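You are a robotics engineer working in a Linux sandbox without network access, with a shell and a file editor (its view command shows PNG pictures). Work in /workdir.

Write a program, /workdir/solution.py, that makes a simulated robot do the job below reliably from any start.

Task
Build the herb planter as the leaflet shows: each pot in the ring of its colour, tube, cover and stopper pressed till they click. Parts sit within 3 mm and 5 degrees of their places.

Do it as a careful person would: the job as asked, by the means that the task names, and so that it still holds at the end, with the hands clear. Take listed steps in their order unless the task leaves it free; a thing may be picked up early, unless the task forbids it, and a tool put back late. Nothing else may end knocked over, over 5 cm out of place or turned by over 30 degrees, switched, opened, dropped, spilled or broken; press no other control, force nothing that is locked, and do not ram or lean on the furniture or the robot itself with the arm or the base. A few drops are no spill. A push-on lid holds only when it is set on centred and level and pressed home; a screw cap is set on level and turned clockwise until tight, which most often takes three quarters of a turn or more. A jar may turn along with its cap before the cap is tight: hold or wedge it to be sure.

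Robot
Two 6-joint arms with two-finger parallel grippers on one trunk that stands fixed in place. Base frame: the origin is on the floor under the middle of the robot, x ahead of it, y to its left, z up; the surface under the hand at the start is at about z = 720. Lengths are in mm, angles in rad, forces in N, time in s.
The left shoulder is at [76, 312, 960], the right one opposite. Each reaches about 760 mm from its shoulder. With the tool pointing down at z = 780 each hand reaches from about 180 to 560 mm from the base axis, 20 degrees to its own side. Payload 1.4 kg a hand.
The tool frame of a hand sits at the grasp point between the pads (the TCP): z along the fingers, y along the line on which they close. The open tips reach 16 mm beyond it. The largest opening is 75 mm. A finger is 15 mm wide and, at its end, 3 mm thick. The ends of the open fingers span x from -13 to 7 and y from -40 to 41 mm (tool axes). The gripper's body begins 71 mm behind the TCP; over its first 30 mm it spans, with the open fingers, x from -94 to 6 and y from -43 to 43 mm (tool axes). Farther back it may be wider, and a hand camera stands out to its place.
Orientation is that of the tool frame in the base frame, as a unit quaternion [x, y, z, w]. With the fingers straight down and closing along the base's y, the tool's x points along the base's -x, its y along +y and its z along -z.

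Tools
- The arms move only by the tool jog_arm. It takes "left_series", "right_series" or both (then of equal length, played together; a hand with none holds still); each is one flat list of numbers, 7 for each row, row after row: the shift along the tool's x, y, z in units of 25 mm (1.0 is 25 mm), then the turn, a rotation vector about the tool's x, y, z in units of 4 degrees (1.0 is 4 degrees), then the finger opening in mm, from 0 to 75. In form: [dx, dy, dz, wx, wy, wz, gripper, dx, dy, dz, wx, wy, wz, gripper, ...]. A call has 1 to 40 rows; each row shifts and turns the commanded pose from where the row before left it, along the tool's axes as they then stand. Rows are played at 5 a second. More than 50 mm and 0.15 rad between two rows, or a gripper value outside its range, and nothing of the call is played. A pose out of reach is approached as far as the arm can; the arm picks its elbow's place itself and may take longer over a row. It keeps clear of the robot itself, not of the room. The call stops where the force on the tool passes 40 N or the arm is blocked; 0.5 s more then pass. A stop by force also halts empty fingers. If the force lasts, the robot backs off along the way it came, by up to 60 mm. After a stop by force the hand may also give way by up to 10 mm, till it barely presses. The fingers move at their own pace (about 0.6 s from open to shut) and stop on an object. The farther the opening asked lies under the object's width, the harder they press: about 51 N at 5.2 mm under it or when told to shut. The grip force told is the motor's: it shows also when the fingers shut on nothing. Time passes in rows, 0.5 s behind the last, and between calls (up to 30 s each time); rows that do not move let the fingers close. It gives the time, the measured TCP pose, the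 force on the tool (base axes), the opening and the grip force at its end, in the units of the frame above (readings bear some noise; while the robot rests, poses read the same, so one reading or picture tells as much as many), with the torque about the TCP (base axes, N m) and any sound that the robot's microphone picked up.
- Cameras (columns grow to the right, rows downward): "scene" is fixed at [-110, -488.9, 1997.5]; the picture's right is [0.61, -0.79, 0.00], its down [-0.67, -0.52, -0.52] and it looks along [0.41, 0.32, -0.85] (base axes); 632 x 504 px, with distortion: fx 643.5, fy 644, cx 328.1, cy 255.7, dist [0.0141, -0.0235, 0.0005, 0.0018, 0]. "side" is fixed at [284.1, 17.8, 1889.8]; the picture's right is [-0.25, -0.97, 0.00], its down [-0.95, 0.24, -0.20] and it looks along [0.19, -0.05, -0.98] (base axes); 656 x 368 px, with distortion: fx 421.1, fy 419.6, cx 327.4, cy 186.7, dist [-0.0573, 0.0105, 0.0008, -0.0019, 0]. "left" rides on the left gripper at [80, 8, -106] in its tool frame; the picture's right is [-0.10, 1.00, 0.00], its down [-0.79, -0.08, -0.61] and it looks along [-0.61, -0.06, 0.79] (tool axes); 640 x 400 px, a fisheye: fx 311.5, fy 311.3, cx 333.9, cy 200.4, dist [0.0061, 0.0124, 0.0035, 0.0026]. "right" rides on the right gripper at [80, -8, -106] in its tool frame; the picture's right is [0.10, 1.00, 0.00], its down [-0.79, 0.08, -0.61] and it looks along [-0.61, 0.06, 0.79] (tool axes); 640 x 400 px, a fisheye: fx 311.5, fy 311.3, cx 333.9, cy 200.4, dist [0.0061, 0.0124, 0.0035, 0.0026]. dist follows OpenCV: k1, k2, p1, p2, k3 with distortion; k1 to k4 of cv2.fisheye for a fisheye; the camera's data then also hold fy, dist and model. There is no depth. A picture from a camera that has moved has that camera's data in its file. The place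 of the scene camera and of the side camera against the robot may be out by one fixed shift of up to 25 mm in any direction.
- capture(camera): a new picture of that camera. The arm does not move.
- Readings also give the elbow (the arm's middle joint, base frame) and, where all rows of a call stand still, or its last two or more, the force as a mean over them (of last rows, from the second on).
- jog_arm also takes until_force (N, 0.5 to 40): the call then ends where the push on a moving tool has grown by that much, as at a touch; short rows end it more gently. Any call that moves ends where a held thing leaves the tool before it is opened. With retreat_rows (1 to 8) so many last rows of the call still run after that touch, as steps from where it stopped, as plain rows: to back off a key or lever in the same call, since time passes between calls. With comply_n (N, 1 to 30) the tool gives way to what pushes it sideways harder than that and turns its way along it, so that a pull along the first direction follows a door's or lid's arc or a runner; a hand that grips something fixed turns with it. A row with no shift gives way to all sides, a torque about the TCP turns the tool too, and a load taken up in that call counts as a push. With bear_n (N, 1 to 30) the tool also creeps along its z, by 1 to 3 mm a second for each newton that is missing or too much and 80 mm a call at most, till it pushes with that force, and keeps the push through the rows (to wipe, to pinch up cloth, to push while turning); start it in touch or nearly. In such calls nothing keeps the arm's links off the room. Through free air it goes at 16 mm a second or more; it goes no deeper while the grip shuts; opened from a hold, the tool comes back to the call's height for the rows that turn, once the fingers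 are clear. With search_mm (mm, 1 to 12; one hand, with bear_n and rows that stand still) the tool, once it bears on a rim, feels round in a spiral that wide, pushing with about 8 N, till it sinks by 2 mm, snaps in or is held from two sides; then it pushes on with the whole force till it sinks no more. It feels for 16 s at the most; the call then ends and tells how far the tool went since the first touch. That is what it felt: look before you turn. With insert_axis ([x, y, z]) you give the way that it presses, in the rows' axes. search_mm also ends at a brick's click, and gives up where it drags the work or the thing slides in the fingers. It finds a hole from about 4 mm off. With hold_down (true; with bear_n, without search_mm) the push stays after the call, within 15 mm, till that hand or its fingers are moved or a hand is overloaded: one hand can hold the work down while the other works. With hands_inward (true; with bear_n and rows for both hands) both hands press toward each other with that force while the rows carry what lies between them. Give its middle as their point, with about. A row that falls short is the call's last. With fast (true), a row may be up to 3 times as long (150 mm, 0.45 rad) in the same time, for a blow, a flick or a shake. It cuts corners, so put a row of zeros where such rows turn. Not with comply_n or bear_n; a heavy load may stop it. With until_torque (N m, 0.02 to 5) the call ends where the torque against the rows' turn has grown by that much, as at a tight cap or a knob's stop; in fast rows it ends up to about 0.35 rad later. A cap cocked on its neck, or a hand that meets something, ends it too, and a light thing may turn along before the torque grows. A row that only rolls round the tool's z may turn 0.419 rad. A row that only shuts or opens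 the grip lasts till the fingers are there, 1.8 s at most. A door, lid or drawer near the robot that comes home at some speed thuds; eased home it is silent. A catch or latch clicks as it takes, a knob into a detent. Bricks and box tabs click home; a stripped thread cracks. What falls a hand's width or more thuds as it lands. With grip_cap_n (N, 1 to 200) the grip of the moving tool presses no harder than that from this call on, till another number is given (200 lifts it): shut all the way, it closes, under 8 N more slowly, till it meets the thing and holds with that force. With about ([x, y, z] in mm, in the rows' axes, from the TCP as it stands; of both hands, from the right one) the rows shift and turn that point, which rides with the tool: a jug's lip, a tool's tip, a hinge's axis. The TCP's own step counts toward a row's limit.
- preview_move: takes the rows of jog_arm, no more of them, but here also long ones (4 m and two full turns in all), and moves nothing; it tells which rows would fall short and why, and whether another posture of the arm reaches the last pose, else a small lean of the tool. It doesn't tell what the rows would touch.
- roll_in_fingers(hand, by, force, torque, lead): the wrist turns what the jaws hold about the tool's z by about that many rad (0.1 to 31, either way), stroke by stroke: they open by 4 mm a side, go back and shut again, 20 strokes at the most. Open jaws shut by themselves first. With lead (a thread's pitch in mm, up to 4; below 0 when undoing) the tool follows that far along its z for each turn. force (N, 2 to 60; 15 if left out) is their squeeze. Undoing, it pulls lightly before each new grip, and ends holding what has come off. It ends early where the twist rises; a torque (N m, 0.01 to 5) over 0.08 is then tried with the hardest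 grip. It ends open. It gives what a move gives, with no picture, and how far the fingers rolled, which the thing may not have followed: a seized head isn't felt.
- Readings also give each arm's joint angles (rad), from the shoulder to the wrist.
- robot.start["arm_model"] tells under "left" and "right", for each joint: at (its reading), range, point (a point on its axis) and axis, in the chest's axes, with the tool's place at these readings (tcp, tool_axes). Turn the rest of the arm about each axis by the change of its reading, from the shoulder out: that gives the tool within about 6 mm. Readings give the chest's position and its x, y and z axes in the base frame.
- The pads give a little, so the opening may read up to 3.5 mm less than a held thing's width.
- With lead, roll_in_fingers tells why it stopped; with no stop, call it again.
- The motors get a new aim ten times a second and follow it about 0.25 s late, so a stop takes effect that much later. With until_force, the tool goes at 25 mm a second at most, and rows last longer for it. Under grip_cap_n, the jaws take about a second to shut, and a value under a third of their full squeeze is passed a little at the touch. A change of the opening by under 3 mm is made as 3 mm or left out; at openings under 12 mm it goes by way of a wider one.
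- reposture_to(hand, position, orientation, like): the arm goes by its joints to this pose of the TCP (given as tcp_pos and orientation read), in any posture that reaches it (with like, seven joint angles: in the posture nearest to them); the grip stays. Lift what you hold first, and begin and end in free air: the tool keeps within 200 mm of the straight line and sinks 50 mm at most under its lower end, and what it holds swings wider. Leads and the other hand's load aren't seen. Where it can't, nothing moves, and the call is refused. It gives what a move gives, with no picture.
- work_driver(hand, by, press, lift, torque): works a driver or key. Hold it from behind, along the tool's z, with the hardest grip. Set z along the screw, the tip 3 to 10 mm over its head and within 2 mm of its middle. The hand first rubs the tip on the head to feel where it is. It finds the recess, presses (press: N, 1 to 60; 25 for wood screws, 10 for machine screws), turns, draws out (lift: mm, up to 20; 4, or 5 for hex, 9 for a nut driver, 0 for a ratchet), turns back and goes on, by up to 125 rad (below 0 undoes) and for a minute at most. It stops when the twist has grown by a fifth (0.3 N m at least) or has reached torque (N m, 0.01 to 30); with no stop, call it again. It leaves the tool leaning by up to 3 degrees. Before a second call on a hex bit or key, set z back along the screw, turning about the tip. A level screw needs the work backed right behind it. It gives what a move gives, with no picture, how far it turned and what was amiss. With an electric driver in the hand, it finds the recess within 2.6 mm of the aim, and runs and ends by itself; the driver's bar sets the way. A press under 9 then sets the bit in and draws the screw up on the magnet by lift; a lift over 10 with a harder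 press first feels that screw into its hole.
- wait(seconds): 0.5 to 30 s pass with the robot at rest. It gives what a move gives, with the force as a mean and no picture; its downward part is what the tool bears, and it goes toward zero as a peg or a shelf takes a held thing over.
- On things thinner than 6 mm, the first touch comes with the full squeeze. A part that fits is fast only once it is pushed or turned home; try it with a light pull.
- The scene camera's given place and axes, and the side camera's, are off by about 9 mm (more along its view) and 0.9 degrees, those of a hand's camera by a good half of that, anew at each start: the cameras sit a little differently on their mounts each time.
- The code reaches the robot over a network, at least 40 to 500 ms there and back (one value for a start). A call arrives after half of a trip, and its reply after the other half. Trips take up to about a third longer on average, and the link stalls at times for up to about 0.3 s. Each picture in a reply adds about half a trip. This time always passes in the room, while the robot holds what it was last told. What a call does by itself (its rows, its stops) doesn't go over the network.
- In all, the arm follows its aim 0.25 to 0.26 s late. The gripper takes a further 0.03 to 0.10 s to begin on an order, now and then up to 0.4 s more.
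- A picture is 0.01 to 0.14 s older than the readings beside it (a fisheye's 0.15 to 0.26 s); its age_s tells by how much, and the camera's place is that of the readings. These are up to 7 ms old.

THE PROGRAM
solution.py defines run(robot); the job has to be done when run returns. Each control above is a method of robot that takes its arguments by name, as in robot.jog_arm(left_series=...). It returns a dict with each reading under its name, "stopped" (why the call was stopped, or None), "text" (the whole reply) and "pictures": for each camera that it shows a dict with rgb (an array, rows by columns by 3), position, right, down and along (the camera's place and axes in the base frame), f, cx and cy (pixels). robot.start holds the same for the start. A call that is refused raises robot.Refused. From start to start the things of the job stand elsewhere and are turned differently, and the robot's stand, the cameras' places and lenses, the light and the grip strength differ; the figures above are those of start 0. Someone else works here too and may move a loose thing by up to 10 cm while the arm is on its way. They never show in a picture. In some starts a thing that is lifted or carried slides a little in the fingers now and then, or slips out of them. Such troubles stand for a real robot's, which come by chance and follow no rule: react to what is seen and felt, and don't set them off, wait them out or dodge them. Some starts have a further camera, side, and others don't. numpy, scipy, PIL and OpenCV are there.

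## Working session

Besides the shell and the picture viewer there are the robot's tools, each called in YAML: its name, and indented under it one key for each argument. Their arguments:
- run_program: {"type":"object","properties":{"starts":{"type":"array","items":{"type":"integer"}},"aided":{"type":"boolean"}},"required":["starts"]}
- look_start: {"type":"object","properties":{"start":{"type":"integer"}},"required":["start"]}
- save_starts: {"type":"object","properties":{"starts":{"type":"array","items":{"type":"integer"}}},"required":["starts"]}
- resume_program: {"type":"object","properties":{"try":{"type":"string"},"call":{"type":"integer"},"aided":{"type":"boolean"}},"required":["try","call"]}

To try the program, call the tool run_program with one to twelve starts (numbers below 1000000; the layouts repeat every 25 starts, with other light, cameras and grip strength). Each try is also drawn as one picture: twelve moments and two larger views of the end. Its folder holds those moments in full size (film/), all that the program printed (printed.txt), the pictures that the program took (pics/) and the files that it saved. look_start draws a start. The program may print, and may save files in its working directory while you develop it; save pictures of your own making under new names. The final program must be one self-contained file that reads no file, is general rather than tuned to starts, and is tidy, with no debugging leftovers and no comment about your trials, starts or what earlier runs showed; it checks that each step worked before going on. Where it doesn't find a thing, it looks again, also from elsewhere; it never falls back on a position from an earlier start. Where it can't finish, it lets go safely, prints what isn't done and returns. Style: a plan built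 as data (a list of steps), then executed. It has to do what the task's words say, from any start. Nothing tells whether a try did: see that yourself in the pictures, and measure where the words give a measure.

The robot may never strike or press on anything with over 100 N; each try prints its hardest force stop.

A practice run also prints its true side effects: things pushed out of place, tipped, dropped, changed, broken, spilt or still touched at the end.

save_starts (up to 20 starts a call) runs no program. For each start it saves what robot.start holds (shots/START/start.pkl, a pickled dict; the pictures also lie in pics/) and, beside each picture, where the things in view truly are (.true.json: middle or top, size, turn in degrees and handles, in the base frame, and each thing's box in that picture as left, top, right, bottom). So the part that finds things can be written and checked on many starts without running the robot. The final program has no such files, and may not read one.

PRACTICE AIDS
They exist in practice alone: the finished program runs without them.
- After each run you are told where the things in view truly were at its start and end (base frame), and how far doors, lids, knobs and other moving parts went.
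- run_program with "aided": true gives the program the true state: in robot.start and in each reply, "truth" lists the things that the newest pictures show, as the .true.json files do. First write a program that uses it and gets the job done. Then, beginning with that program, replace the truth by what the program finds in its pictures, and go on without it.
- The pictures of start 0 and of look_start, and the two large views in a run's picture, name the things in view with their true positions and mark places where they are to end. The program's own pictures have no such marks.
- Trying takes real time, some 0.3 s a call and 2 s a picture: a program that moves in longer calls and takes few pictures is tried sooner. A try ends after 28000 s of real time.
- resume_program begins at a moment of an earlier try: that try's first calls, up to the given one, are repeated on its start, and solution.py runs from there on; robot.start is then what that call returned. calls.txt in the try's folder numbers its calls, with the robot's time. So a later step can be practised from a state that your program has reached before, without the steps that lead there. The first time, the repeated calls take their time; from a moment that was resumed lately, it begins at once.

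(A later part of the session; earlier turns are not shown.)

```bash
cd /workdir; cat src/p3* 
```

```text
# ----------------------------------------------------------------------------------------------- pictures

Fit = namedtuple("Fit", "pose information gradient quality seen")


class Picture:
    """A fisheye picture of a hand camera, with its colours balanced on the gripper's grey."""

    def __init__(self, data, arm):
        self.arm, self.joints, self.opening = arm, arm.joints, arm.opening
        self.focal = np.array([data["f"], data.get("fy", data["f"])])
        self.middle = np.array([data["cx"], data["cy"]])
        self.dist = np.array(data["dist"], float)
        rgb = data["rgb"].astype(np.float32)
        self.height, self.width = rgb.shape[:2]
        grey = np.median(rgb[-28:-2, self.width // 2 - 90:self.width // 2 + 110].reshape(-1, 3), 0) + 1
        self.rgb = cv2.GaussianBlur(rgb * (grey.mean() / grey * [0.95, 1.0, 1.08]).astype(np.float32), (0, 0), 0.6)
        self.grey = float(grey.mean())
        self.smooth = cv2.GaussianBlur(self.rgb, (0, 0), 1.0)
        self.log = np.log(self.smooth + 20)
        self.maps = {}

    def stretch(self, angle):
        return 1 + np.polyval(np.r_[self.dist[3::-1], 0], angle**2)

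    def project(self, points):
        r = norm(points[..., :2]) + 1e-9
        angle = np.arctan2(r, points[..., 2])
        return points[..., :2] * (angle * self.stretch(angle) / r)[..., None] * self.focal + self.middle

    def rays(self, pixels):
        m = (pixels - self.middle) / self.focal
        angle = r = norm(m) + 1e-9
        for _ in range(5):
            angle = r / self.stretch(angle)
        return np.concatenate([m * (np.sin(angle) / r)[..., None], np.cos(angle)[..., None]], -1)

    def inside(self, pixels, border=5):
        within = np.all((pixels > border) & (pixels < [self.width - border, self.height - border]), -1)
        return within & (norm((pixels - self.middle) / self.focal) < 1.08)

    def likeness(self, rgb, colour, table=COLOUR_TABLE):
        """From 0 to 1, how well RGB values suit a row of a colour table."""
        hue, half, sat_low, sat_high, dark, bright = np.moveaxis(table[colour], -1, 0)
        log = np.log(rgb + 8)
        a, b = log[..., 0] - log[..., 1], log[..., 2] - log[..., 1]
        saturation, light = np.hypot(a, b), np.log(rgb.mean(-1) / self.grey + 1e-3)
        off = np.abs((np.degrees(np.arctan2(b, a)) - hue + 180) % 360 - 180)
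        return (ramp(half - off, -5, 5) * ramp(saturation - sat_low, -0.04, 0.04) * ramp(sat_high - saturation, -0.05, 0.05)
                * ramp(light - np.log(dark), -0.2, 0.2) * ramp(np.log(bright) - light, -0.2, 0.2))

    def colour_map(self, colour):
        if colour not in self.maps:
            self.maps[colour] = self.likeness(self.smooth, colour)
        return self.maps[colour]

    def trace(self, T, edges):
        """Pixels and outward normals of the edges of a shape at the pose T in the camera's frame."""
        points = edges[:, POINT]
        pixels, ahead, beside = self.project(apply(T, [points, points + 0.3 * edges[:, TANGENT],
                                                       points + 0.3 * edges[:, OUT]]))
        normals = unit(ahead - pixels)[:, ::-1] * [1, -1]
        return pixels, normals * np.sign(np.sum((beside - pixels) * normals, 1))[:, None]

    def match(self, outlines, normals, colours, gap, hidden=None):
        """How well each outline (pixels) separates the shape's colours from their surroundings."""
        limit = [self.width - 1, self.height - 1]
        inner, outer = (np.clip(outlines + (s * gap * normals + 0.5), 0, limit).astype(int).T for s in (-1, 1))
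        like = np.zeros(inner.shape[1:], np.float32)
        for colour in np.unique(colours):
            rows = colours == colour
            like[rows] = self.colour_map(int(colour))[inner[1][rows], inner[0][rows]]
        contrast = norm(self.log[inner[1], inner[0]] - self.log[outer[1], outer[0]])
        unseen = ~self.inside(outlines).T
        if hidden is not None:
            unseen |= hidden[outer[1], outer[0]] | hidden[inner[1], inner[0]]
        return np.where(unseen, 0.25, like * contrast / (contrast + 0.15)).mean(0)

    def find_edges(self, pixels, normals, colours, reach):
        """Distance along each normal to the best edge, its contrast and the colour likeness inside it."""
        t = np.arange(-reach - 3, reach + 3.01, 0.5)
        profile = 0
        for aside in (-1, 0, 1):
            at = ((pixels + aside * normals[:, ::-1] * [1, -1])[:, None] + t[:, None] * normals[:, None]).astype(np.float32)
            profile = profile + cv2.remap(self.rgb, at, None, cv2.INTER_LINEAR, borderMode=cv2.BORDER_REPLICATE) / 3
        like, shaded = (self.likeness(profile, colours.astype(int)[:, None], table) for table in (COLOUR_TABLE, SHADED_TABLE))
        slope = norm(profile[:, 7:-3] - profile[:, 3:-7])
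        contrast = slope / (profile[:, 5:-5].mean(-1) + 20)
        beyond, like, t = like[:, 10:], np.maximum(like, 0.45 * shaded), t[5:-5]
        within = np.maximum(like[:, :-10], like[:, 2:-8])
        score = contrast / (contrast + 0.4) * (0.1 + within) * (1.4 - beyond) * np.exp(-0.5 * (t / reach) ** 2)
        peak = (slope[:, 1:-1] >= slope[:, :-2]) & (slope[:, 1:-1] > slope[:, 2:])
        i, k = np.arange(len(pixels)), np.argmax(score[:, 1:-1] * peak, 1) + 1
        a, b, c = slope[i, k - 1], slope[i, k], slope[i, k + 1]
        fine = np.clip(0.5 * (a - c) / np.minimum(a - 2 * b + c, -1e-6), -1, 1)
        return t[k] + 0.5 * fine, contrast[i, k] * peak[i, k - 1], within[i, k]

    @staticmethod
    def screened(points, screens):
        """Which points lie behind one of the screens, each a (shape, pose, margin)."""
        hidden = np.zeros(len(points), bool)
        for shape, where, margin in screens:
            back = inv(where)
            local = apply(back, points)
            near = norm(np.cross(unit(local - back[:3, 3]), shape.centre - back[:3, 3])) < shape.radius + 2 * margin
            if near.any():
                hidden[near] |= shape.first_hit(back[:3, 3], local[near], margin) < 1
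        return hidden

    def hidden_map(self, screens):
        v, u = np.mgrid[2:self.height + 2:4, 2:self.width + 2:4]
        hidden = self.screened(150 * self.rays(np.stack([u.ravel(), v.ravel()], 1)), screens)
        return np.kron(hidden.reshape(u.shape), np.ones((4, 4), bool))

    def visible_edges(self, shape, T, screens):
        """The outline of a shape as far as it shows, and which fraction of it that is."""
        edges = shape.unhidden_outline(inv(T)[:3, 3])
        points = apply(T, edges[:, POINT])
        seen = self.inside(self.project(points)) & ~self.screened(points, screens)
        return edges[seen], seen.sum() / max(1, len(seen))

    def slide(self, shape, T, screens, window):
        """Move a pose across the line of sight to where its outline matches best."""
        edges, _ = self.visible_edges(shape, T, screens)
        if len(edges) < 8:
            return T
        step = max(2.0, window / 10)
        offsets = step * np.array(list(itertools.product(np.arange(-(window // step), window // step + 1), repeat=2)))
        edges = edges[::1 + len(edges) // 120]
        pixels, normals = self.trace(T, edges)
        score = self.match(pixels + offsets[:, None], normals, edges[:, COLOUR], 1 + 0.75 * step)
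        offset = offsets[np.argmax(score - 0.05 * (norm(offsets) / window) ** 2)]
        centre = apply(T, edges[:, POINT].mean(0))
        return pose(self.rays(self.project(centre) + offset) * norm(centre) - centre) @ T

    def shading(self, shape, T, screens, size=40):
        """From 0 to 1, how well the brightness within a shape's outline follows the directions of its faces."""
        centre, back = apply(T, shape.centre), inv(T)
        radius = shape.radius * self.focal[0] / norm(centre)
        pixels = self.project(centre) + np.array(list(itertools.product(np.linspace(-radius, radius, size), repeat=2)))
        points = self.rays(pixels) * norm(centre)
        normals = shape.normals_seen(back[:3, 3], apply(back, points)).reshape(size, size, 3)
        used = cv2.erode(normals.any(-1).astype(np.uint8), np.ones((5, 5), np.uint8)).ravel() > 0
        used &= self.inside(pixels) & ~self.screened(points, screens)
        if used.sum() < 100:
            return 0.5
        light = np.log(cv2.remap(self.rgb, pixels[None, used].astype(np.float32), None, cv2.INTER_LINEAR)[0].mean(-1) + 10)
        normals = cv2.GaussianBlur(normals, (0, 0), max(0.5, 0.4 * size / radius)).reshape(-1, 3)[used]
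        terms = np.column_stack([normals, np.ones(len(normals))])
        unexplained = light - terms @ np.linalg.lstsq(terms, light, rcond=None)[0]
        return 1 - unexplained.var() / (light.var() + 0.02**2)

    def fit(self, shape, expected, covariance, screens, start=None, reaches=(6, 5, 4, 3, 2, 2)):
        """Pose of a shape in the camera's frame from its edges; None if too little of it shows."""
        T = expected if start is None else start
        prior = np.zeros((7, 7))
        prior[:6, :6], prior[6, 6] = np.linalg.inv(covariance), 1 / 0.3**2
        for reach in reaches:
            edges, seen = self.visible_edges(shape, T, screens)
            if len(edges) < 12:
                return None
            pixels, normals = self.trace(T, edges)
            gap, contrast, like = self.find_edges(pixels, normals, edges[:, COLOUR], reach)
            nudged = self.project(apply(T, edges[:, POINT] + 0.1 * np.eye(3)[:, None]))
            slope = np.sum((nudged - pixels) * normals, -1).T / 0.1
            J = np.column_stack([slope, np.cross(edges[:, POINT], slope), np.ones(len(edges))])
            trust = ramp(contrast, 0.03, 0.2) * (0.1 + 0.9 * like) * min(1, 50 / len(edges)) / 0.45**2
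            error, step = np.r_[untwist(inv(expected) @ T), 0], np.zeros(7)
            for scale in (reach, 0.5 * reach, 0.35 * reach):
                weight = trust / (1 + ((gap - J @ step) / scale) ** 2) ** 2
                A, b = J.T * weight @ J, J.T * weight @ gap
                step = np.linalg.solve(A + prior, b - prior @ error)
            T = T @ twist(step[:6])
        good = (np.abs(gap - J @ step) < np.maximum(1, 0.55 * norm(slope))) * ramp(contrast, 0.03, 0.08) * ramp(like, 0.1, 0.5)
        bias = A[:6, 6] / (A[6, 6] + prior[6, 6])
        information = A[:6, :6] - np.outer(bias, A[:6, 6])
        quality = good.mean() * (0.8 + 0.2 * ramp(self.shading(shape, T, screens), 0.25, 0.7) if shape.stubby else 1)
        return Fit(T, information, b[:6] - bias * b[6] - information @ step[:6], quality, seen)
```

```bash
cd /workdir; cat src/p4*
```

```text
# ---------------------------------------------------------------------------------- what is known of the scene

OFFSET_SD, PLAY_SD = 1.4 * DEG, 0.2 * DEG
TRACKED, FOUND, SURE = 0.55, 0.65, 0.8  # qualities of a fit
CONVINCING = 0.62  # score of a search
AREA = (190, 705), (-720, 620)


class Body:
    """A thing whose pose is estimated in its parent's frame (no parent: the base frame; no pose: not found yet).

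    It is first looked for in its area.  The slack (mm) is how far its shape may differ from the model.  The floor is
    the height that it stands on, if that is known; the top is the height at which it bears other things, if it does.
    """

    def __init__(self, name, shape, area=AREA, slack=0.2, fixed=False, floor=None, top=None):
        self.name, self.shape, self.area, self.slack = name, shape, area, slack
        self.fixed, self.floor, self.top = fixed, floor, top
        self.parent = self.local = self.states = None
        self.round, self.misses, self.locked = isinstance(shape, Lathe), 0, False

    @property
    def placed(self):
        return self.local is not None and (not isinstance(self.parent, Body) or self.parent.placed)

    def doubt(self, mm, degrees):
        """Covariance of its pose from standard deviations along and about its parent's axes."""
        return spread(mm, degrees, pose(self.shape.centre, self.local[:3, :3].T))

    def freedom(self, mm):
        """Covariance of a shift that it can have made: on the table it stays level, in a hand it may swivel."""
        if self.parent is None:
            return self.doubt((mm, mm, 0.05 * mm), (0.03 * mm, 0.03 * mm, min(1.2, 80 / self.shape.radius) * mm))
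        if isinstance(self.parent, Arm):
            return self.doubt((0.6 * mm, 0.1 * mm, 0.6 * mm), (0.3 * mm, 1.2 * mm, 0.3 * mm))
        return self.doubt(0.3 * mm, 0.4 * mm)


class Arm:
    """An arm whose true joint angles are the readings plus a fixed offset plus a play that varies as it moves."""

    def __init__(self, name):
        self.name, self.side = name, SIDE[name]
        self.camera = Body(name + " camera", None)
        self.error = np.zeros(12)
        self.states = self.joints = self.command = self.opening = self.grip = None

    @property
    def correction(self):
        return self.error[:6] + self.error[6:]

    @property
    def tool(self):
        return forward(self.side, self.joints + self.correction)

    def reading_for(self, T):
        return inverse(self.side, T) - self.correction

    def nominal_mount(self):
        s = self.side
        U, _, V = np.linalg.svd([[-0.098 * s, -0.7866, -0.610], [0.9951, -0.0785 * s, -0.059 * s], [0, -0.613, 0.790]])
        return pose((79.5, 7.65 * s, -106.3), U @ V)


class Scene:
    """One Kalman filter for the arms' errors, the cameras' mounts and the poses of all things."""

    def __init__(self, arms, bodies):
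        self.arms, self.bodies = arms, {body.name: body for body in bodies}
        self.posed = bodies + [arm.camera for arm in arms]
        size = 0
        for item in arms + self.posed:
            item.states = slice(size, size + (12 if item in arms else 6))
            size = item.states.stop
        self.P = np.zeros((size, size))
        for arm in arms:
            self.P[arm.states, arm.states] = np.diag(np.repeat([OFFSET_SD, PLAY_SD], 6) ** 2)
            self.put(arm.camera, arm, arm.nominal_mount(), spread(5, 0.35))

    def __getitem__(self, name):
        return self.bodies[name]

    def known(self):
        return [body for body in self.bodies.values() if body.placed]

    def frame(self, item):
        """Pose of an arm's tool or of a body, and the base-frame twist that each state's error gives it."""
        if item is None or isinstance(item, Arm):
            J = np.zeros((6, len(self.P)))
            if item is not None:
                J[:, item.states] = np.tile(joint_twists(item.side, item.joints + item.correction), 2)
            return (np.eye(4) if item is None else item.tool), J
        T, J = self.frame(item.parent)
        T = T @ item.local
        J[:, item.states] = adjoint(T)
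        return T, J

    def where(self, item):
        if item is None or isinstance(item, Arm):
            return np.eye(4) if item is None else item.tool
        return self.where(item.parent) @ item.local

    def relative(self, viewer, item):
        (A, JA), (B, JB) = self.frame(viewer), self.frame(item)
        return inv(A) @ B, adjoint(inv(B)) @ (JB - JA)

    def put(self, body, parent, local, covariance):
        body.parent, body.local = parent, local
        self.P[body.states, :] = self.P[:, body.states] = 0
        self.P[body.states, body.states] = covariance

    def lay(self, body, where, mm):
        """Note that a body was left on the table at about this pose."""
        self.put(body, None, where, 0)
        self.loosen(body, body.doubt(0.7, 0.3 if body.floor else 2) + body.freedom(mm))

    def attach(self, body, parent, mm, degrees):
        """Keep a body where it is but let it ride on another parent, with some fresh doubt about its pose."""
        body.local, H = self.relative(parent, body)
        body.parent, rows = parent, H @ self.P
        self.P[body.states, :], self.P[:, body.states] = rows, rows.T
        self.P[body.states, body.states] = rows @ H.T
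        self.loosen(body, body.doubt(mm, degrees))

    def loosen(self, body, covariance):
        self.P[body.states, body.states] += covariance

    def save(self):
        return self.P.copy(), [(arm.error.copy(), arm.joints) for arm in self.arms], [(b.parent, b.local) for b in self.posed]

    def recall(self, saved):
        self.P = saved[0].copy()
        for arm, (error, joints) in zip(self.arms, saved[1]):
            arm.error, arm.joints = error.copy(), joints
        for body, (parent, local) in zip(self.posed, saved[2]):
            body.parent, body.local = parent, local

    def follow(self, arm, joints):
        """Take a new joint reading; what was learnt of the play fades as the arm moves."""
        keep = 1.0 if arm.joints is None else np.exp(-np.abs(joints - arm.joints).max() / 0.15)
        play = slice(arm.states.start + 6, arm.states.stop)
        arm.joints = joints
        arm.error[6:] *= keep
        self.P[play, :] *= keep
        self.P[:, play] *= keep
        self.P[play, play] += np.eye(6) * (1 - keep**2) * PLAY_SD**2

    def strain(self, arm):
        """Note that an arm has met or left a load, which changes its play."""
        play = slice(arm.states.start + 6, arm.states.stop)
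        self.P[play, play] += np.eye(6) * (0.6 * PLAY_SD) ** 2

    def update(self, H, information, gradient):
        gain = self.P @ H.T @ np.linalg.inv(np.eye(6) + information @ H @ self.P @ H.T)
        change = gain @ gradient
        self.P -= gain @ information @ H @ self.P
        self.P = (self.P + self.P.T) / 2
        for arm in self.arms:
            arm.error += change[arm.states]
        for body in self.posed:
            if body.local is not None:
                body.local = body.local @ twist(change[body.states])

    def expect(self, body, local, point, mm, degrees):
        """Tell the filter a body's pose in its parent's frame, give or take so much along and about the parent's axes."""
        local = spun_like(local, body.local) if body.round else local
        information = np.linalg.inv(spread(mm, degrees, inv(body.local) @ pose(point)))
        H = np.zeros((6, len(self.P)))
        H[:, body.states] = np.eye(6)
        self.update(H, information, information @ untwist(inv(body.local) @ local))

    def gripper_screens(self, arm, opening, back):
        T = back @ arm.tool
        return [(PALM, T, 2.0)] + [(shape, T @ shift(y=side * opening / 2), 1.2) for side, shape in FINGERS.items()]

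    def screens(self, picture, body):
        """All that may hide a body in a picture."""
        back = inv(self.where(picture.arm.camera))
        screens = self.gripper_screens(picture.arm, picture.opening, back)
        for arm in self.arms:
            if arm is not picture.arm:
                screens += self.gripper_screens(arm, arm.opening, back) + [(CAMERA_MOUNT, back @ arm.tool, 0.0)]
        return screens + [(other.shape, back @ self.where(other), 1.0) for other in self.known()
                          if other is not body and "board" not in other.name]

    def absorb(self, picture, item, shape, fit):
        """Let a fit correct the estimate.  A good fit that is far off means that the thing has shifted."""
        expected, H = self.relative(picture.arm.camera, item)
        gradient = fit.information @ untwist(inv(expected) @ fit.pose) + fit.gradient
        slack = getattr(item, "slack", 0.15) * (1 + 6 * max(0, 0.9 - fit.quality))
        sight = np.r_[shape.centre - inv(fit.pose)[:3, 3], 0, 0, 0] * 0.5 * slack / shape.radius
        misfit = spread(slack, slack / shape.radius / DEG, pose(shape.centre)) + np.outer(sight, sight)
        soften = np.linalg.inv(np.eye(6) + fit.information @ misfit)
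        information, gradient = soften @ fit.information, soften @ gradient
        movable = isinstance(item, Body) and not item.fixed and not item.locked and fit.quality > FOUND
        for mm in (0, 2, 5, 12) if movable else (0,):
            extra = item.freedom(mm) if mm else np.zeros((6, 6))
            S = H @ self.P @ H.T + extra
            pull = np.linalg.solve(np.eye(6) + information @ S, gradient)
            trace("chi", item.name, mm, round(pull @ S @ pull), round(fit.quality, 2))
            if pull @ S @ pull < (14 if movable and mm < 12 else 30):
                if mm:
                    self.loosen(item, extra)
                self.update(H, information, gradient)
                return True
        return False

    def calibrate(self, picture):
        """Find the camera's mount from the open fingers."""
        shape = open_fingers_shape(picture.opening)
        expected, H = self.relative(picture.arm.camera, picture.arm)
        fits = []
        for depth in (0.93, 1.0, 1.07):
            start = picture.slide(shape, pose(expected[:3, 3] * depth, expected[:3, :3]), [], 36)
            fits.append(picture.fit(shape, expected, H @ self.P @ H.T + spread(3, 0.1), [], start))
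        best = max(fits, key=lambda fit: fit.quality if fit else 0)
        return best is not None and best.quality > FOUND and self.absorb(picture, picture.arm, shape, best)

    def track(self, picture, body):
        """Refine a body's pose where it is expected.  Gives the fit's quality: 0 if it isn't there, None if unseen."""
        self.follow(picture.arm, picture.joints)
        shape, screens = body.shape, self.screens(picture, body)
        expected, H = self.relative(picture.arm.camera, body)
        distance = norm(apply(expected, shape.centre))
        edges, seen = picture.visible_edges(shape, expected, screens)
        if len(edges) < 14 or seen < (0.12 if body.parent else 0.25) or distance > 330 + 2 * shape.radius:
            return None
        centred = adjoint(pose(-shape.centre))
        fits = []
        for mm in (1,) if body.fixed or body.locked else (1, 5):
            S = H @ self.P @ H.T + spread(0.5, 0.3, pose(shape.centre)) + body.freedom(mm)
            window = np.sqrt(np.linalg.eigvalsh((centred @ S @ centred.T)[:3, :3])[-1]) * 2.5 * picture.focal[0] / distance
            fit = picture.fit(shape, expected, S, screens, picture.slide(shape, expected, screens, min(45, window + 3)))
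            fits += [fit] if fit else []
            if fit and fit.quality > SURE:
                break
        best = max(fits, key=lambda fit: fit.quality - 0.03 * (fit is not fits[0]), default=None)
        if best and best.quality > TRACKED and self.absorb(picture, body, shape, best):
            return best.quality
        return 0 if seen > 0.45 else None

    def ground(self, points):
        """Height of what is under each point, and how sure that is."""
        height, doubt = np.full(len(points), TABLE), np.full(len(points), 0.7)
        for body in self.known():
            if body.top:
                local = apply(inv(self.where(body)), points)
                outside = (np.abs(local[:, :2]) - body.shape.corners[:, :2].max(0)).max(1)
                height[outside < 0] = body.top
                doubt[np.abs(outside) < 35] = 4.0
        return height, doubt

    def guesses(self, picture, body, area):
        """Resting poses of a body that suit a picture, as (score, pose), the best first."""
        shape, (colour, key, radius) = body.shape, body.shape.key
        camera = self.where(picture.arm.camera)
        back = inv(camera)
        hidden = picture.hidden_map(self.gripper_screens(picture.arm, picture.opening, back))
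        total = cv2.integral(picture.colour_map(COLOUR_INDEX[colour]) * ~hidden)
        step = float(np.clip(shape.radius / 15, 2.5, 8))
        grid = box(np.arange(*area[0], step), np.arange(*area[1], step), (TABLE,))
        grid = grid[norm(grid - camera[:3, 3]) < 480 + shape.radius]
        grid[:, 2] = body.floor or self.ground(grid)[0]
        found = []
        for rest, yaws in shape.rests:
            rest = pose(-apply(rest, key) * [1, 1, 0]) @ rest
            spots = apply(back, grid + apply(rest, key))
            pixels, half = picture.project(spots), np.maximum(2, radius * picture.focal[0] / norm(spots))
            (u0, v0), (u1, v1) = (np.clip(pixels + s * half[:, None], 0, [picture.width, picture.height]).astype(int).T
                                  for s in (-1, 1))
            share = (total[v1, u1] - total[v0, u1] - total[v1, u0] + total[v0, u0]) / (2 * half) ** 2
            likely = picture.inside(pixels) & (share > 0.08)
            tiles = np.floor(grid[:, :2] / (16 * step)) @ [1, 1000]
            for tile in np.unique(tiles[likely]):
                chosen = np.flatnonzero(likely & (tiles == tile))
                places = grid[chosen[share[chosen] > 0.6 * share[chosen].max()]]
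                middle = places.mean(0)
                for yaw in yaws:
                    placed = turn(Z, yaw) @ rest
                    T = back @ pose(middle) @ placed
                    edges = shape.outline(inv(T)[:3, 3])
                    edges = edges[::1 + len(edges) // 56]
                    points = apply(T, edges[:, POINT]) + ((places - middle) @ camera[:3, :3])[:, None]
                    gap = 1.5 + 0.6 * step * picture.focal[0] / norm(apply(T, shape.centre))
                    score = picture.match(picture.project(points), picture.trace(T, edges)[1], edges[:, COLOUR], gap, hidden)
                    found.append((score.max(), pose(places[score.argmax()]) @ placed))
        distinct = []
        for score, T in sorted(found, key=lambda guess: -guess[0])[:80]:
            probe = apply(T, shape.corners[[0, -1]])
            if score > 0.3 and all(norm(probe - apply(U, shape.corners[[0, -1]])).max() > 5 * step for _, U in distinct):
                distinct.append((score, T))
        return distinct[:5]

    def resting_doubt(self, body, T):
        """Covariance of the pose of a body that was guessed to rest at T."""
        centre = apply(T, body.shape.centre)
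        height, tilt = self.ground(centre[None])[1][0], 1.0 if T[2, 2] > 0.99 else 4.0
        if body.floor:
            height, tilt = 0.7, 0.3
        elif body.name == "deck":
            height, tilt = 3.0, 3.0
        return spread((25, 25, max(height, 0.5 * tilt)), (tilt, tilt, 15), inv(T) @ pose(centre))

    def sightings(self, picture, body, area):
        """Fits of a resting body anywhere in a picture, as (merit, guessed pose, picture, fit)."""
        self.follow(picture.arm, picture.joints)
        camera, J = self.frame(picture.arm.camera)
        screens = self.screens(picture, body)
        for _, T in self.guesses(picture, body, area):
            H = adjoint(inv(T)) @ J
            fit = picture.fit(body.shape, inv(camera) @ T, H @ self.P @ H.T + self.resting_doubt(body, T), screens,
                              reaches=(8, 7, 6, 5, 4, 3, 2, 2))
            if fit and fit.quality > FOUND and fit.seen > 0.3 and self.has_room(body, camera @ fit.pose):
                yield fit.quality * min(1, 0.6 + 0.5 * fit.seen) - norm(fit.pose[:3, 3]) / 4000, T, picture, fit

    def search(self, pictures, body, area=AREA):
        """Look for a body in some pictures and put it where they agree best; tells how well they do, 0 if it is not found."""
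        before = self.save()
        body.parent = body.local = None
        found = sorted((s for picture in pictures for s in self.sightings(picture, body, area)), key=lambda s: -s[0])
        best, tried = (0, before), []
        for _, T, picture, fit in found:
            probe = apply(T, [body.shape.centre, body.shape.centre + 40 * Z, body.shape.corners[0]])[:2 + (body.name == "deck")]
            if len(tried) == 5 or any(norm(probe - other).max() < 16 for other in tried):
                continue
            tried.append(probe)
            self.recall(before)
            self.follow(picture.arm, picture.joints)
            self.put(body, None, T, self.resting_doubt(body, T))
            if self.absorb(picture, body, body.shape, fit):
                marks = [fit.quality] + [self.track(other, body) for other in pictures if other is not picture]
                score = sum(max(mark, 0.35) - TRACKED for mark in marks if mark is not None)
                trace("candidate", body.name, probe[0].round(), T[:3, 2].round(1), round(float(score), 2), [m and round(float(m), 2) for m in marks])
                best = max(best, (score, self.save()), key=lambda option: option[0])
        self.recall(best[1])
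        return best[0]

    def sketch(self, pictures, body):
        """Find a big, coarsely known thing without letting it change any other estimate."""
        before = self.save()
        if self.search(pictures, body, body.area):
            where = body.local
            self.recall(before)
            self.put(body, None, where, 0)

    def has_room(self, body, T):
        """False for a sighting that runs into another thing, which would be that thing or its rim mistaken for this one."""
        centre = apply(T, body.shape.centre)
        return all(other.shape.distance(apply(inv(self.where(other)), centre)) > (0 if other.round else 6) for other in self.known()
                   if other is not body and (other.round or other.name == "planter" and body.round))
```

```bash
cd /workdir; cat src/p5* src/p6*
```

```text
# ------------------------------------------------------------------------------------------ moving the arms

STIFFNESS = np.array([80.0, 80.0, 80.0, 10.0, 10.0, 10.0]) * 1000
FRICTION_LAG = np.array([0.33, 1.25, 0.85, 0.8, 0.62, 0.6]) * DEG
ALL_JOINTS, SIDEWAYS_JOINTS = np.ones(6, bool), np.array([1, 0, 0, 0, 1, 1], bool)


class Trouble(Exception):
    """A step did not go as planned; it may be tried again."""


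class Driver:
    """Commands the arms joint by joint, through the robot's rows of tool steps, and keeps the scene's readings."""

    def __init__(self, robot, scene):
        self.robot, self.scene = robot, scene
        self.reply, self.resting = None, True
        self.pressed = None  # the body that a click would come from
        self.crowded = 0  # how often the robot has found its arms too near each other
        self.leads = {arm: np.array([FRICTION_LAG, -FRICTION_LAG]) for arm in scene.arms}
        self.read(robot.start)
        for arm in scene.arms:
            arm.command, arm.grip = arm.joints, float(np.clip(arm.opening, 0, 75))

    def read(self, reply):
        self.reply = reply
        self.crowded += "meet the other arm" in reply.get("text", "")
        if self.pressed and any(sound in str(reply.get("heard")) for sound in ("snap", "click")):
            self.pressed.locked = True
        if reply.get("heard") or reply.get("stopped"):
            trace("heard/stopped", reply.get("heard"), reply.get("stopped"))
        self.restore()

    def restore(self):
        for arm in self.scene.arms:
            self.scene.follow(arm, joints_from_reading(arm.side, self.reply[arm.name + "_joint angles"]))
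            arm.opening = float(self.reply[arm.name + "_gripper_width"])

    def rest(self):
        """Wait till the arms have come to a stand."""
        for _ in range(0 if self.resting else 3):
            before = np.array([arm.joints for arm in self.scene.arms])
            self.read(self.robot.wait(seconds=0.6))
            if np.abs(before - [arm.joints for arm in self.scene.arms]).max() < 0.3 * DEG:
                break
        self.resting = True

    def look(self, arm):
        self.restore()
        self.rest()
        return Picture(self.robot.capture(camera=arm.name)["pictures"][arm.name], arm)

    def send(self, arm, aims, speed=36.0, **options):
        """Command a sequence of joint angles, each in as few rows as the speed (mm a row) allows."""
        path, self.resting = [arm.command], False
        for aim in aims:
            aim, start = np.clip(aim, JOINT_LOW + 0.02, JOINT_HIGH - 0.02), path[-1]
            for count in itertools.count(1):
                points = [start + (aim - start) * i / count for i in range(count + 1)]
                poses = [forward(arm.side, q) for q in points]
                steps = np.array([untwist(inv(a) @ b) for a, b in zip(poses, poses[1:])])
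                if max(norm(steps[:, :3]).max() / speed, norm(steps[:, 3:]).max() / min(0.14, speed / 200)) <= 1:
                    break
            path += points[1:]
        for first in range(0, len(path) - 1, 40):
            poses = [forward(arm.side, q) for q in path[first:first + 41]]
            rows = [np.r_[untwist(inv(a) @ b) / np.repeat([25, 4 * DEG], 3), arm.grip] for a, b in zip(poses, poses[1:])]
            self.read(self.robot.jog_arm(**{arm.name + "_series": np.ravel(rows).tolist()}, **options))
            arm.command = path[min(first + 40, len(path) - 1)]
            if self.reply["stopped"] or "out of reach" in self.reply["text"]:
                self.resume(arm)
                return False
        return True

    def must_send(self, arm, aims, speed=36.0):
        if not self.send(arm, aims, speed):
            raise Trouble(f"the {arm.name} arm was stopped on its way")

    def resume(self, arm):
        """After a call that ended early, command the arm to stay where it is."""
        reply, name = self.reply, arm.name
        try:
            self.read(self.robot.reposture_to(hand=name, position=list(reply[name + "_tcp_pos"]),
                                              orientation=list(reply[name + "_orientation"]),
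                                              like=[float(a) for a in reading_from_joints(arm.side, arm.joints)]))
        except self.robot.Refused:
            pass
        arm.command = joints_from_reading(arm.side, reply[name + "_joint angles"])

    def lead(self, arm, motion):
        """The angles by which commands must lie ahead of joints that move in the given directions."""
        forth, back = self.leads[arm]
        return (forth + back) / 2 + (forth - back) / 2 * np.clip(motion / (0.15 * DEG), -1, 1)

    def travel(self, arm, aims, speed=36.0, pause=0):
        """Pass through joint readings, leading each joint by the angle that its friction holds it back."""
        commands = [aim + self.lead(arm, aim - last) for last, aim in zip([arm.joints, *aims], aims)]
        self.must_send(arm, commands + commands[-1:] * pause, speed)

    def straight(self, arm, start, end, speed=12.0):
        """Move the tool along a line."""
        step = untwist(inv(start) @ end)
        count = int(max(norm(step[:3]) / speed, norm(step[3:]) * 200 / speed)) + 1
        aims = arm.reading_for(np.array([start @ twist(step * (i + 1) / count) for i in range(count)]))
        aims = aims[joint_margin(aims) > 0]
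        if len(aims):
            self.travel(arm, list(aims), speed + 15, pause=1)

    def settle(self, arm, target, way, points, tolerance, tries=4, joints=ALL_JOINTS):
        """Bring points of the tool to their places by short run-ups from one side, learning each joint's lead."""
        goal = arm.reading_for(target)
        run_up = goal - arm.reading_for(pose(-8 * way) @ target)
        if np.isnan(run_up).any():
            raise Trouble(f"the {arm.name} arm cannot reach")
        sign = np.where(run_up >= -0.05 * DEG, 1, -1)
        run_up = sign * np.clip(np.abs(run_up), 0.7 * DEG, 3 * DEG)
        moving, side = ALL_JOINTS, ((sign < 0) * 1, np.arange(6))
        for _ in range(tries):
            back, lead = goal - run_up + self.lead(arm, -sign), self.lead(arm, sign)
            aims = [back, back, goal - run_up / 2 + lead, goal + lead, goal + lead]
            self.must_send(arm, [np.where(moving, aim, arm.command) for aim in aims])
            self.rest()
            error = goal - arm.joints
            lead = lead + 0.55 * np.clip(error, -DEG, DEG) * moving
            self.leads[arm][side] = np.clip(lead, sign * FRICTION_LAG - 1.2 * DEG, sign * FRICTION_LAG + 1.2 * DEG)
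            miss = apply(target, points) - apply(forward(arm.side, goal - error * joints + arm.correction), points)
            trace("settle", arm.name, np.degrees(error), miss.ravel()[:3])
            if norm(miss - 0.5 * np.multiply.outer(miss @ way, way)).max() < tolerance and np.abs(error * joints).max() < 0.8 * DEG:
                break
            moving = joints & (np.abs(error) > np.array([0.06, 0.13, 0.15, 0.15, 0.12, 0.2]) * DEG)

    def plunge(self, arm, target, above, below):
        """Come straight down through a pose in one smooth move.  The sideways joints stay as they were lined up."""
        aims = arm.reading_for(np.array([shift(z=z) @ target for z in np.linspace(above, -below, int(above + below) // 6)]))
        if np.isnan(aims).any():
            raise Trouble(f"the {arm.name} arm cannot reach")
        motion = aims[-1] - aims[0]
        commands = [aims[0] + self.lead(arm, -motion)] * 2 + [aim + self.lead(arm, motion) for aim in [*aims, aims[-1]]]
        self.must_send(arm, [np.where(SIDEWAYS_JOINTS, arm.command, command) for command in commands])
        self.rest()

    def push(self, arm, target, force=(0, 0, 0), point=(0, 0, 0)):
        """Command a pose plus the joint deflections that give a force (base axes) at a point of the tool."""
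        wrench = np.r_[force, np.cross(apply(arm.tool, point), force)]
        aim = arm.reading_for(target) + joint_twists(arm.side, arm.joints).T @ wrench / STIFFNESS
        if np.isnan(aim).any():
            raise Trouble(f"the {arm.name} arm cannot reach")
        self.travel(arm, [aim], speed=8, pause=1)
        self.rest()

    def relax(self, arm):
        """Let the arm stay where it is without pushing or pulling."""
        self.send(arm, [arm.joints + self.lead(arm, 0)], speed=12)

    def set_grip(self, arm, opening, force=200.0):
        arm.grip = float(np.clip(opening, 0, 75))
        self.send(arm, [arm.command] * (7 if force < 200 else 4), grip_cap_n=force)


# ------------------------------------------------------------------------------------- choosing grasps and paths

PAD = np.array([-1.5, 0.0, 10.5])
SPINS = np.array([turn(Z, a) for a in np.arange(0, 360, 15) * DEG])
FINGER_POINTS = {side: shape.surface(7) for side, shape in FINGERS.items()}
HAND_POINTS = np.vstack([PALM.surface(19), CAMERA_MOUNT.surface(19)])
PLATFORM = Shape([box((-200, 140), (-420, 420), (860, 960))])
SPINE = box((-44,), (0,), (-235, -200, -165, -130))
RAISE = np.array([0, -1, 0, 1, 0, 0])
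HOME = ((270, 330, 960), 0, 0)
MEETINGS = np.array([pose(point) @ attitude for attitude in
                     [tool_pose((0, 0, 0), heading * DEG, lean * DEG) @ spin
                      for heading in range(-120, 121, 30) for lean in (15, 35, 55, 75) for spin in SPINS[::2]]
                     for point in box((350, 420, 490), (-110, -20, 70, 160), (850, 910, 970))])

# tool: its pose in the part's frame; width: of the part there; opening: with which the fingers come;
# cost: how much less it is liked than the best.
Grasp = namedtuple("Grasp", "tool width opening cost")
# A grasp as an arm can use it, with the tool's pose in the base frame.
Choice = namedtuple("Choice", "rating arm grasp tool")


def grasp_at(point, heading, lean, width, cost=0.0):
    return Grasp(tool_pose(point, heading * DEG, lean * DEG) @ pose(-PAD), width, min(75.0, width + 18), cost)


def end_grasps(height, width):
    """From above a round part, as it goes into its seat."""
    return [grasp_at((0, 0, height), 0, lean, width, abs(lean - 3) / 50) for lean in (-10, 0, 8, 16, 24, 32, 40, 48, 56)]


def side_grasps(*places):
    """Across a round part at each (height, width), as it is taken while it lies."""
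    return [grasp_at((0, 0, height), 0, 90 * end + lean, width, abs(lean - 10) / 100 + 0.1 * i)
            for i, (height, width) in enumerate(places) for end in (1, -1) for lean in (-12, 0, 12, 24, 36, 48)]


def lengthwise_grasps(length):
    """From end to end of a short round part."""
    return [Grasp(shift(z=length / 2) @ turn(X, np.pi / 2) @ pose(-PAD), length, length + 18, 0.6)]


def wall_grasps(places, width):
    """Astride a wall at each (point, direction of the wall in degrees, cost)."""
    return [grasp_at(point, heading + flip, lean, width, cost + abs(lean) / 120)
            for point, heading, cost in places for flip in (0, 180) for lean in (-12, 0, 12, 24, 36)]


def station(arm, point, heading, lean):
    """A tool pose given for the left arm (angles in degrees), mirrored for the right one."""
    return tool_pose(np.multiply(point, (1, arm.side, 1)), arm.side * heading * DEG, lean * DEG)


def narrowed(grasps, slack, cost=0.0):
    return [grasp._replace(opening=grasp.width + slack, cost=grasp.cost + cost) for grasp in grasps]


def skewed(grasps):
    """Grasps that come at a lying part askew; it turns as the fingers close."""
    return [Grasp(pose(pad) @ turn(X, angle * DEG) @ pose(-pad) @ grasp.tool, grasp.width, min(75.0, grasp.width + extra), cost)
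            for grasp in grasps for pad in [apply(grasp.tool, PAD)] for side in (1, -1)
            for angle, extra, cost in ((20 * side, 19, grasp.cost), (38 * side, 30, grasp.cost + 1))]


def shallower(grasps, mm):
    return [grasp._replace(tool=grasp.tool @ shift(z=-mm)) for grasp in grasps]


class Planner:
    """Rates tool poses by the room round the gripper and in the joints, and finds clear paths."""

    def __init__(self, scene):
        self.scene = scene

    def carried(self, arm):
        return [body for body in self.scene.known() if body.parent is arm]

    def obstacles(self, arm=None, without=()):
        things = [(PLATFORM, np.eye(4))]
        things += [(body.shape, self.scene.where(body)) for body in self.scene.known()
                   if body not in without and (arm is None or body.parent is not arm)]
        for other in self.scene.arms:
            if arm is not None and other is not arm and other not in without:
                links = link_frames(other.side, other.joints + other.correction)
                things += self.gripper(other.tool, other.opening) + [(FOREARM, links[2]), (WRIST, links[3])]
        return things

    @staticmethod
    def gripper(tool, opening):
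        return [(PALM, tool), (CAMERA_MOUNT, tool)] + [(shape, tool @ shift(y=side * opening / 2))
                                                       for side, shape in FINGERS.items()]

    @staticmethod
    def gaps(poses, points, obstacles, floor=True, far=40.0):
        """For each pose, how far the points that ride on it are from the obstacles and the table."""
        world = np.einsum("nij,kj->nki", poses[:, :3, :3], points) + poses[:, None, :3, 3]
        gap = np.minimum(far, world[..., 2] - TABLE) if floor else np.full(world.shape[:2], far)
        for shape, T in obstacles:
            local = apply(inv(T), world)
            near = np.all((local > shape.corners.min(0) - far) & (local < shape.corners.max(0) + far), -1)
            if near.any():
                gap[near] = np.minimum(gap[near], shape.distance(local[near]))
        return gap.min(1)

    def room(self, tools, opening, obstacles, far=20.0, floor=True):
        """Room round the gripper; the coarsely known body of the hand needs more than the fingers."""
        fingers = np.vstack([points + Y * side * opening / 2 for side, points in FINGER_POINTS.items()])
        return np.minimum(self.gaps(tools, fingers, obstacles, floor, far),
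                          self.gaps(tools, HAND_POINTS, obstacles, floor, far + 6) - 6)

    def rate(self, arm, tools, opening, obstacles, ways, needed=1.0):
        """From 0 to 2 for tool poses that can be taken and left by the ways (poses to apply); -inf for the others."""
        stages = [tools] + [way(tools) for way in ways]
        margin = np.min([joint_margin(arm.reading_for(stage)) for stage in stages], 0)
        good = np.flatnonzero(margin > 0.07)
        rating = np.full(len(tools), -np.inf)
        if len(good):
            room = np.min([self.room(stage[good], opening, obstacles, 8.0) for stage in
                           [tools] + [(tools + stage) / 2 for stage in stages[1:]] + stages[1:]], 0)
            shoulder = inverse(arm.side, tools[good])[:, 2]
            stretched = ramp(-shoulder, 0.5, 1.3)
            rating[good] = np.where(room > needed, ramp(room, 0, 8) + ramp(margin[good], 0, 0.45) - 0.5 * stretched, -np.inf)
        return rating

    def path(self, arm, goal):
        """Joint readings that lead to a goal, round or over the things in the way; None if there is no clear path."""
        obstacles = self.obstacles(arm)
        load = [apply(body.local, body.shape.points) for body in self.carried(arm)]

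        def gaps(qs):
            tools = np.array([forward(arm.side, q + arm.correction) for q in qs])
            return tools, np.min([self.room(tools, max(arm.opening, arm.grip), obstacles, 28.0)]
                                 + [self.gaps(tools, points, obstacles, far=28.0) for points in load], 0)

        ends, end_gaps = gaps([arm.joints, goal])

        def shortfall(a, b):
            tools, gap = gaps(np.linspace(a, b, int(np.abs(b - a).max() / 0.05) + 2))
            wanted = end_gaps + 0.2 * norm(tools[:, None, :3, 3] - ends[:, :3, 3]) - 2
            return max(0, (np.minimum(25, wanted.min(1)) - gap).max())

        def detours(q, tool):
            options = [q] + [np.clip(q + RAISE * angle, JOINT_LOW + 0.1, JOINT_HIGH - 0.1) for angle in (0.12, 0.25, 0.42)]
            options += [arm.reading_for(tool @ shift(z=-mm)) for mm in (70, 150)]
            return [(option, shortfall(q, option)) for option in options if option is q or joint_margin(option) > 0.05]

        if shortfall(arm.joints, goal) == 0:
            return [goal]
        best, home = (np.inf, None), arm.reading_for(station(arm, *HOME))
        pairs = sorted(itertools.product(detours(arm.joints, ends[0]), detours(goal, ends[1])),
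                       key=lambda pair: norm(pair[0][0] - arm.joints) + norm(pair[1][0] - goal))
        for via, ((up, first), (down, last)) in itertools.product(([], [home]), pairs):
            if max(first, last) < best[0]:
                stations = [up, *via, down]
                worst = max(first, last, *(shortfall(a, b) for a, b in zip(stations, stations[1:])))
                if worst < best[0]:
                    best = (worst, stations[up is arm.joints:] + [goal] * (down is not goal))
                if worst == 0:
                    break
        return best[1] if best[0] < 12 else None

    @staticmethod
    def spacing(tools, other):
        """How far the wrist is from that of the other hand, at each of some tool poses."""
        points = np.einsum("nij,kj->nki", tools[:, :3, :3], SPINE) + tools[:, None, :3, 3]
        return norm(points[:, :, None] - apply(other, SPINE)).min((1, 2))

    def path_to_view(self, arm, point, distance, used, target, others, spacing, slant):
        """A path to where the hand camera has a point in the clear part of its picture; None if there is none.

        The view should differ from the used ones and the tool lean by about the slant (degrees).  It keeps the spacing
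        from the other hand at each of its poses, others.
        """
        mount = arm.camera.local[:3, 3]
        options = box(np.arange(-180, 180, 15), (-15, 0, 12, 25, 40, 55), distance + np.array([0, 45, 90]), (0, -0.5, 0.5))
        tools = np.array([tool_pose(point, heading * DEG, lean * DEG) @ pose(-unit([-0.37, aside, 0.93]) * d - mount)
                          for heading, lean, d, aside in options])
        readings = arm.reading_for(tools)
        good = np.flatnonzero((joint_margin(readings) > 0.15) & (tools[:, 2, 3] > TABLE + 95)
                              & np.all([self.spacing(tools, other) > spacing for other in others], 0))
        if not len(good):
            return None
        hands = [piece for other in others for piece in self.gripper(other, 75)]
        _, lean, d, aside = options[good].T
        cost = (d - distance) / 90 + np.abs(lean - slant) / 40 + 1.5 * np.abs(aside) + 0.3 * np.abs(readings[good] - arm.joints).max(1)
        for earlier in used:
            cost += 2 * ramp(-norm(tools[good, :3, 0] - earlier[:3, 0]), -1.1, 0)
        eyes = tools[good, :3, :3] @ mount + tools[good, :3, 3]
        for shape, T in self.obstacles(arm, [target]) + hands:
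            if shape.distance(apply(inv(T), point + 8 * Z)) > 0:
                cost += 1.5 * (shape.first_hit(apply(inv(T), point + 8 * Z), apply(inv(T), eyes)) < 1)
        order = good[np.argsort(cost)]
        clear = (i for some in np.array_split(order, 1 + len(order) // 40)
                 for i in some[self.room(tools[some], 75, self.obstacles(arm) + hands, 30.0) > 25])
        return next(filter(None, (self.path(arm, readings[i]) for i in itertools.islice(clear, 5))), None)

    def meeting(self, body, giver, held, taker, grasps, spacing=120):
        """Where and how a round part can go from hand to hand: (rating, the giver's tool, the taker's Choice) or None.

        held is the giver's grasp; grasps are those that the taker can go on with; the wrists stay the spacing apart.
        """
        pairs = []
        for grasp in grasps:
            tools = SPINS @ grasp.tool
            coming = np.min([self.room(tools @ shift(z=-mm), grasp.opening, self.gripper(held.tool, held.width + 6), floor=False)
                             for mm in (0, 25, 55)], 0)
            leaving = np.min([self.room(np.linalg.inv(tools) @ held.tool @ shift(z=-mm), held.width + 12,
                                        self.gripper(np.eye(4), grasp.width), floor=False) for mm in (0, 20, 50)], 0)
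            eyes = tools[:, :3, :3] @ taker.camera.local[:3, 3] + tools[:, :3, 3]
            hidden = sum(np.isfinite(shape.first_hit(apply(inv(T), body.shape.centre), apply(inv(T), eyes)))
                         for shape, T in self.gripper(held.tool, held.width + 4))
            room = np.minimum(coming, leaving)
            pairs += [(min(r, 10) / 6 - grasp.cost - 0.7 * h, grasp, tool) for r, h, tool in zip(room, hidden, tools) if r > 2.5]
        obstacles = self.obstacles(None, [body])
        offered = MEETINGS[joint_margin(giver.reading_for(MEETINGS)) > 0.2]
        offered = offered[joint_margin(giver.reading_for(offered @ shift(z=-50))) > 0.1]
        options = []
        for worth, grasp, tool in sorted(pairs, key=lambda pair: -pair[0])[:24]:
            taking = offered @ inv(held.tool) @ tool
            margin = np.min([joint_margin(arm.reading_for(T)) for arm, T in
                             ((giver, offered), (taker, taking), (taker, taking @ shift(z=-60)))], 0)
            wrists = [T[:, :3, 3] - 166 * T[:, :3, 2] - 44 * T[:, :3, 0] for T in (offered, taking)]
            apart = taker.side * (wrists[1][:, 1] - wrists[0][:, 1])
            looking_down = -(taking[:, :3, :3] @ taker.camera.local[:3, 2])[:, 2]
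            rating = (worth + ramp(margin, 0.1, 0.5) + 1.5 * ramp(apart, 120, 260) + ramp(looking_down, 0, 0.8)
                      - (offered[:, 2, 3] - TABLE) / 200)
            rating[(margin < 0.12) | (apart < spacing)] = -np.inf
            options += [(rating[i], offered[i], Choice(0, taker, grasp, taking[i]))
                        for i in np.argsort(-rating)[:12] if rating[i] > -np.inf]
        for rating, offer, choice in sorted(options, key=lambda option: -option[0])[:150]:
            tools = np.array([offer, offer @ shift(z=-50), choice.tool, choice.tool @ shift(z=-60)])
            load = self.gaps((offer @ inv(held.tool))[None], body.shape.points, obstacles)
            if min(self.room(tools, 75, obstacles, 35.0).min(), load[0]) > 25:
                return rating, offer, choice
        return None
```

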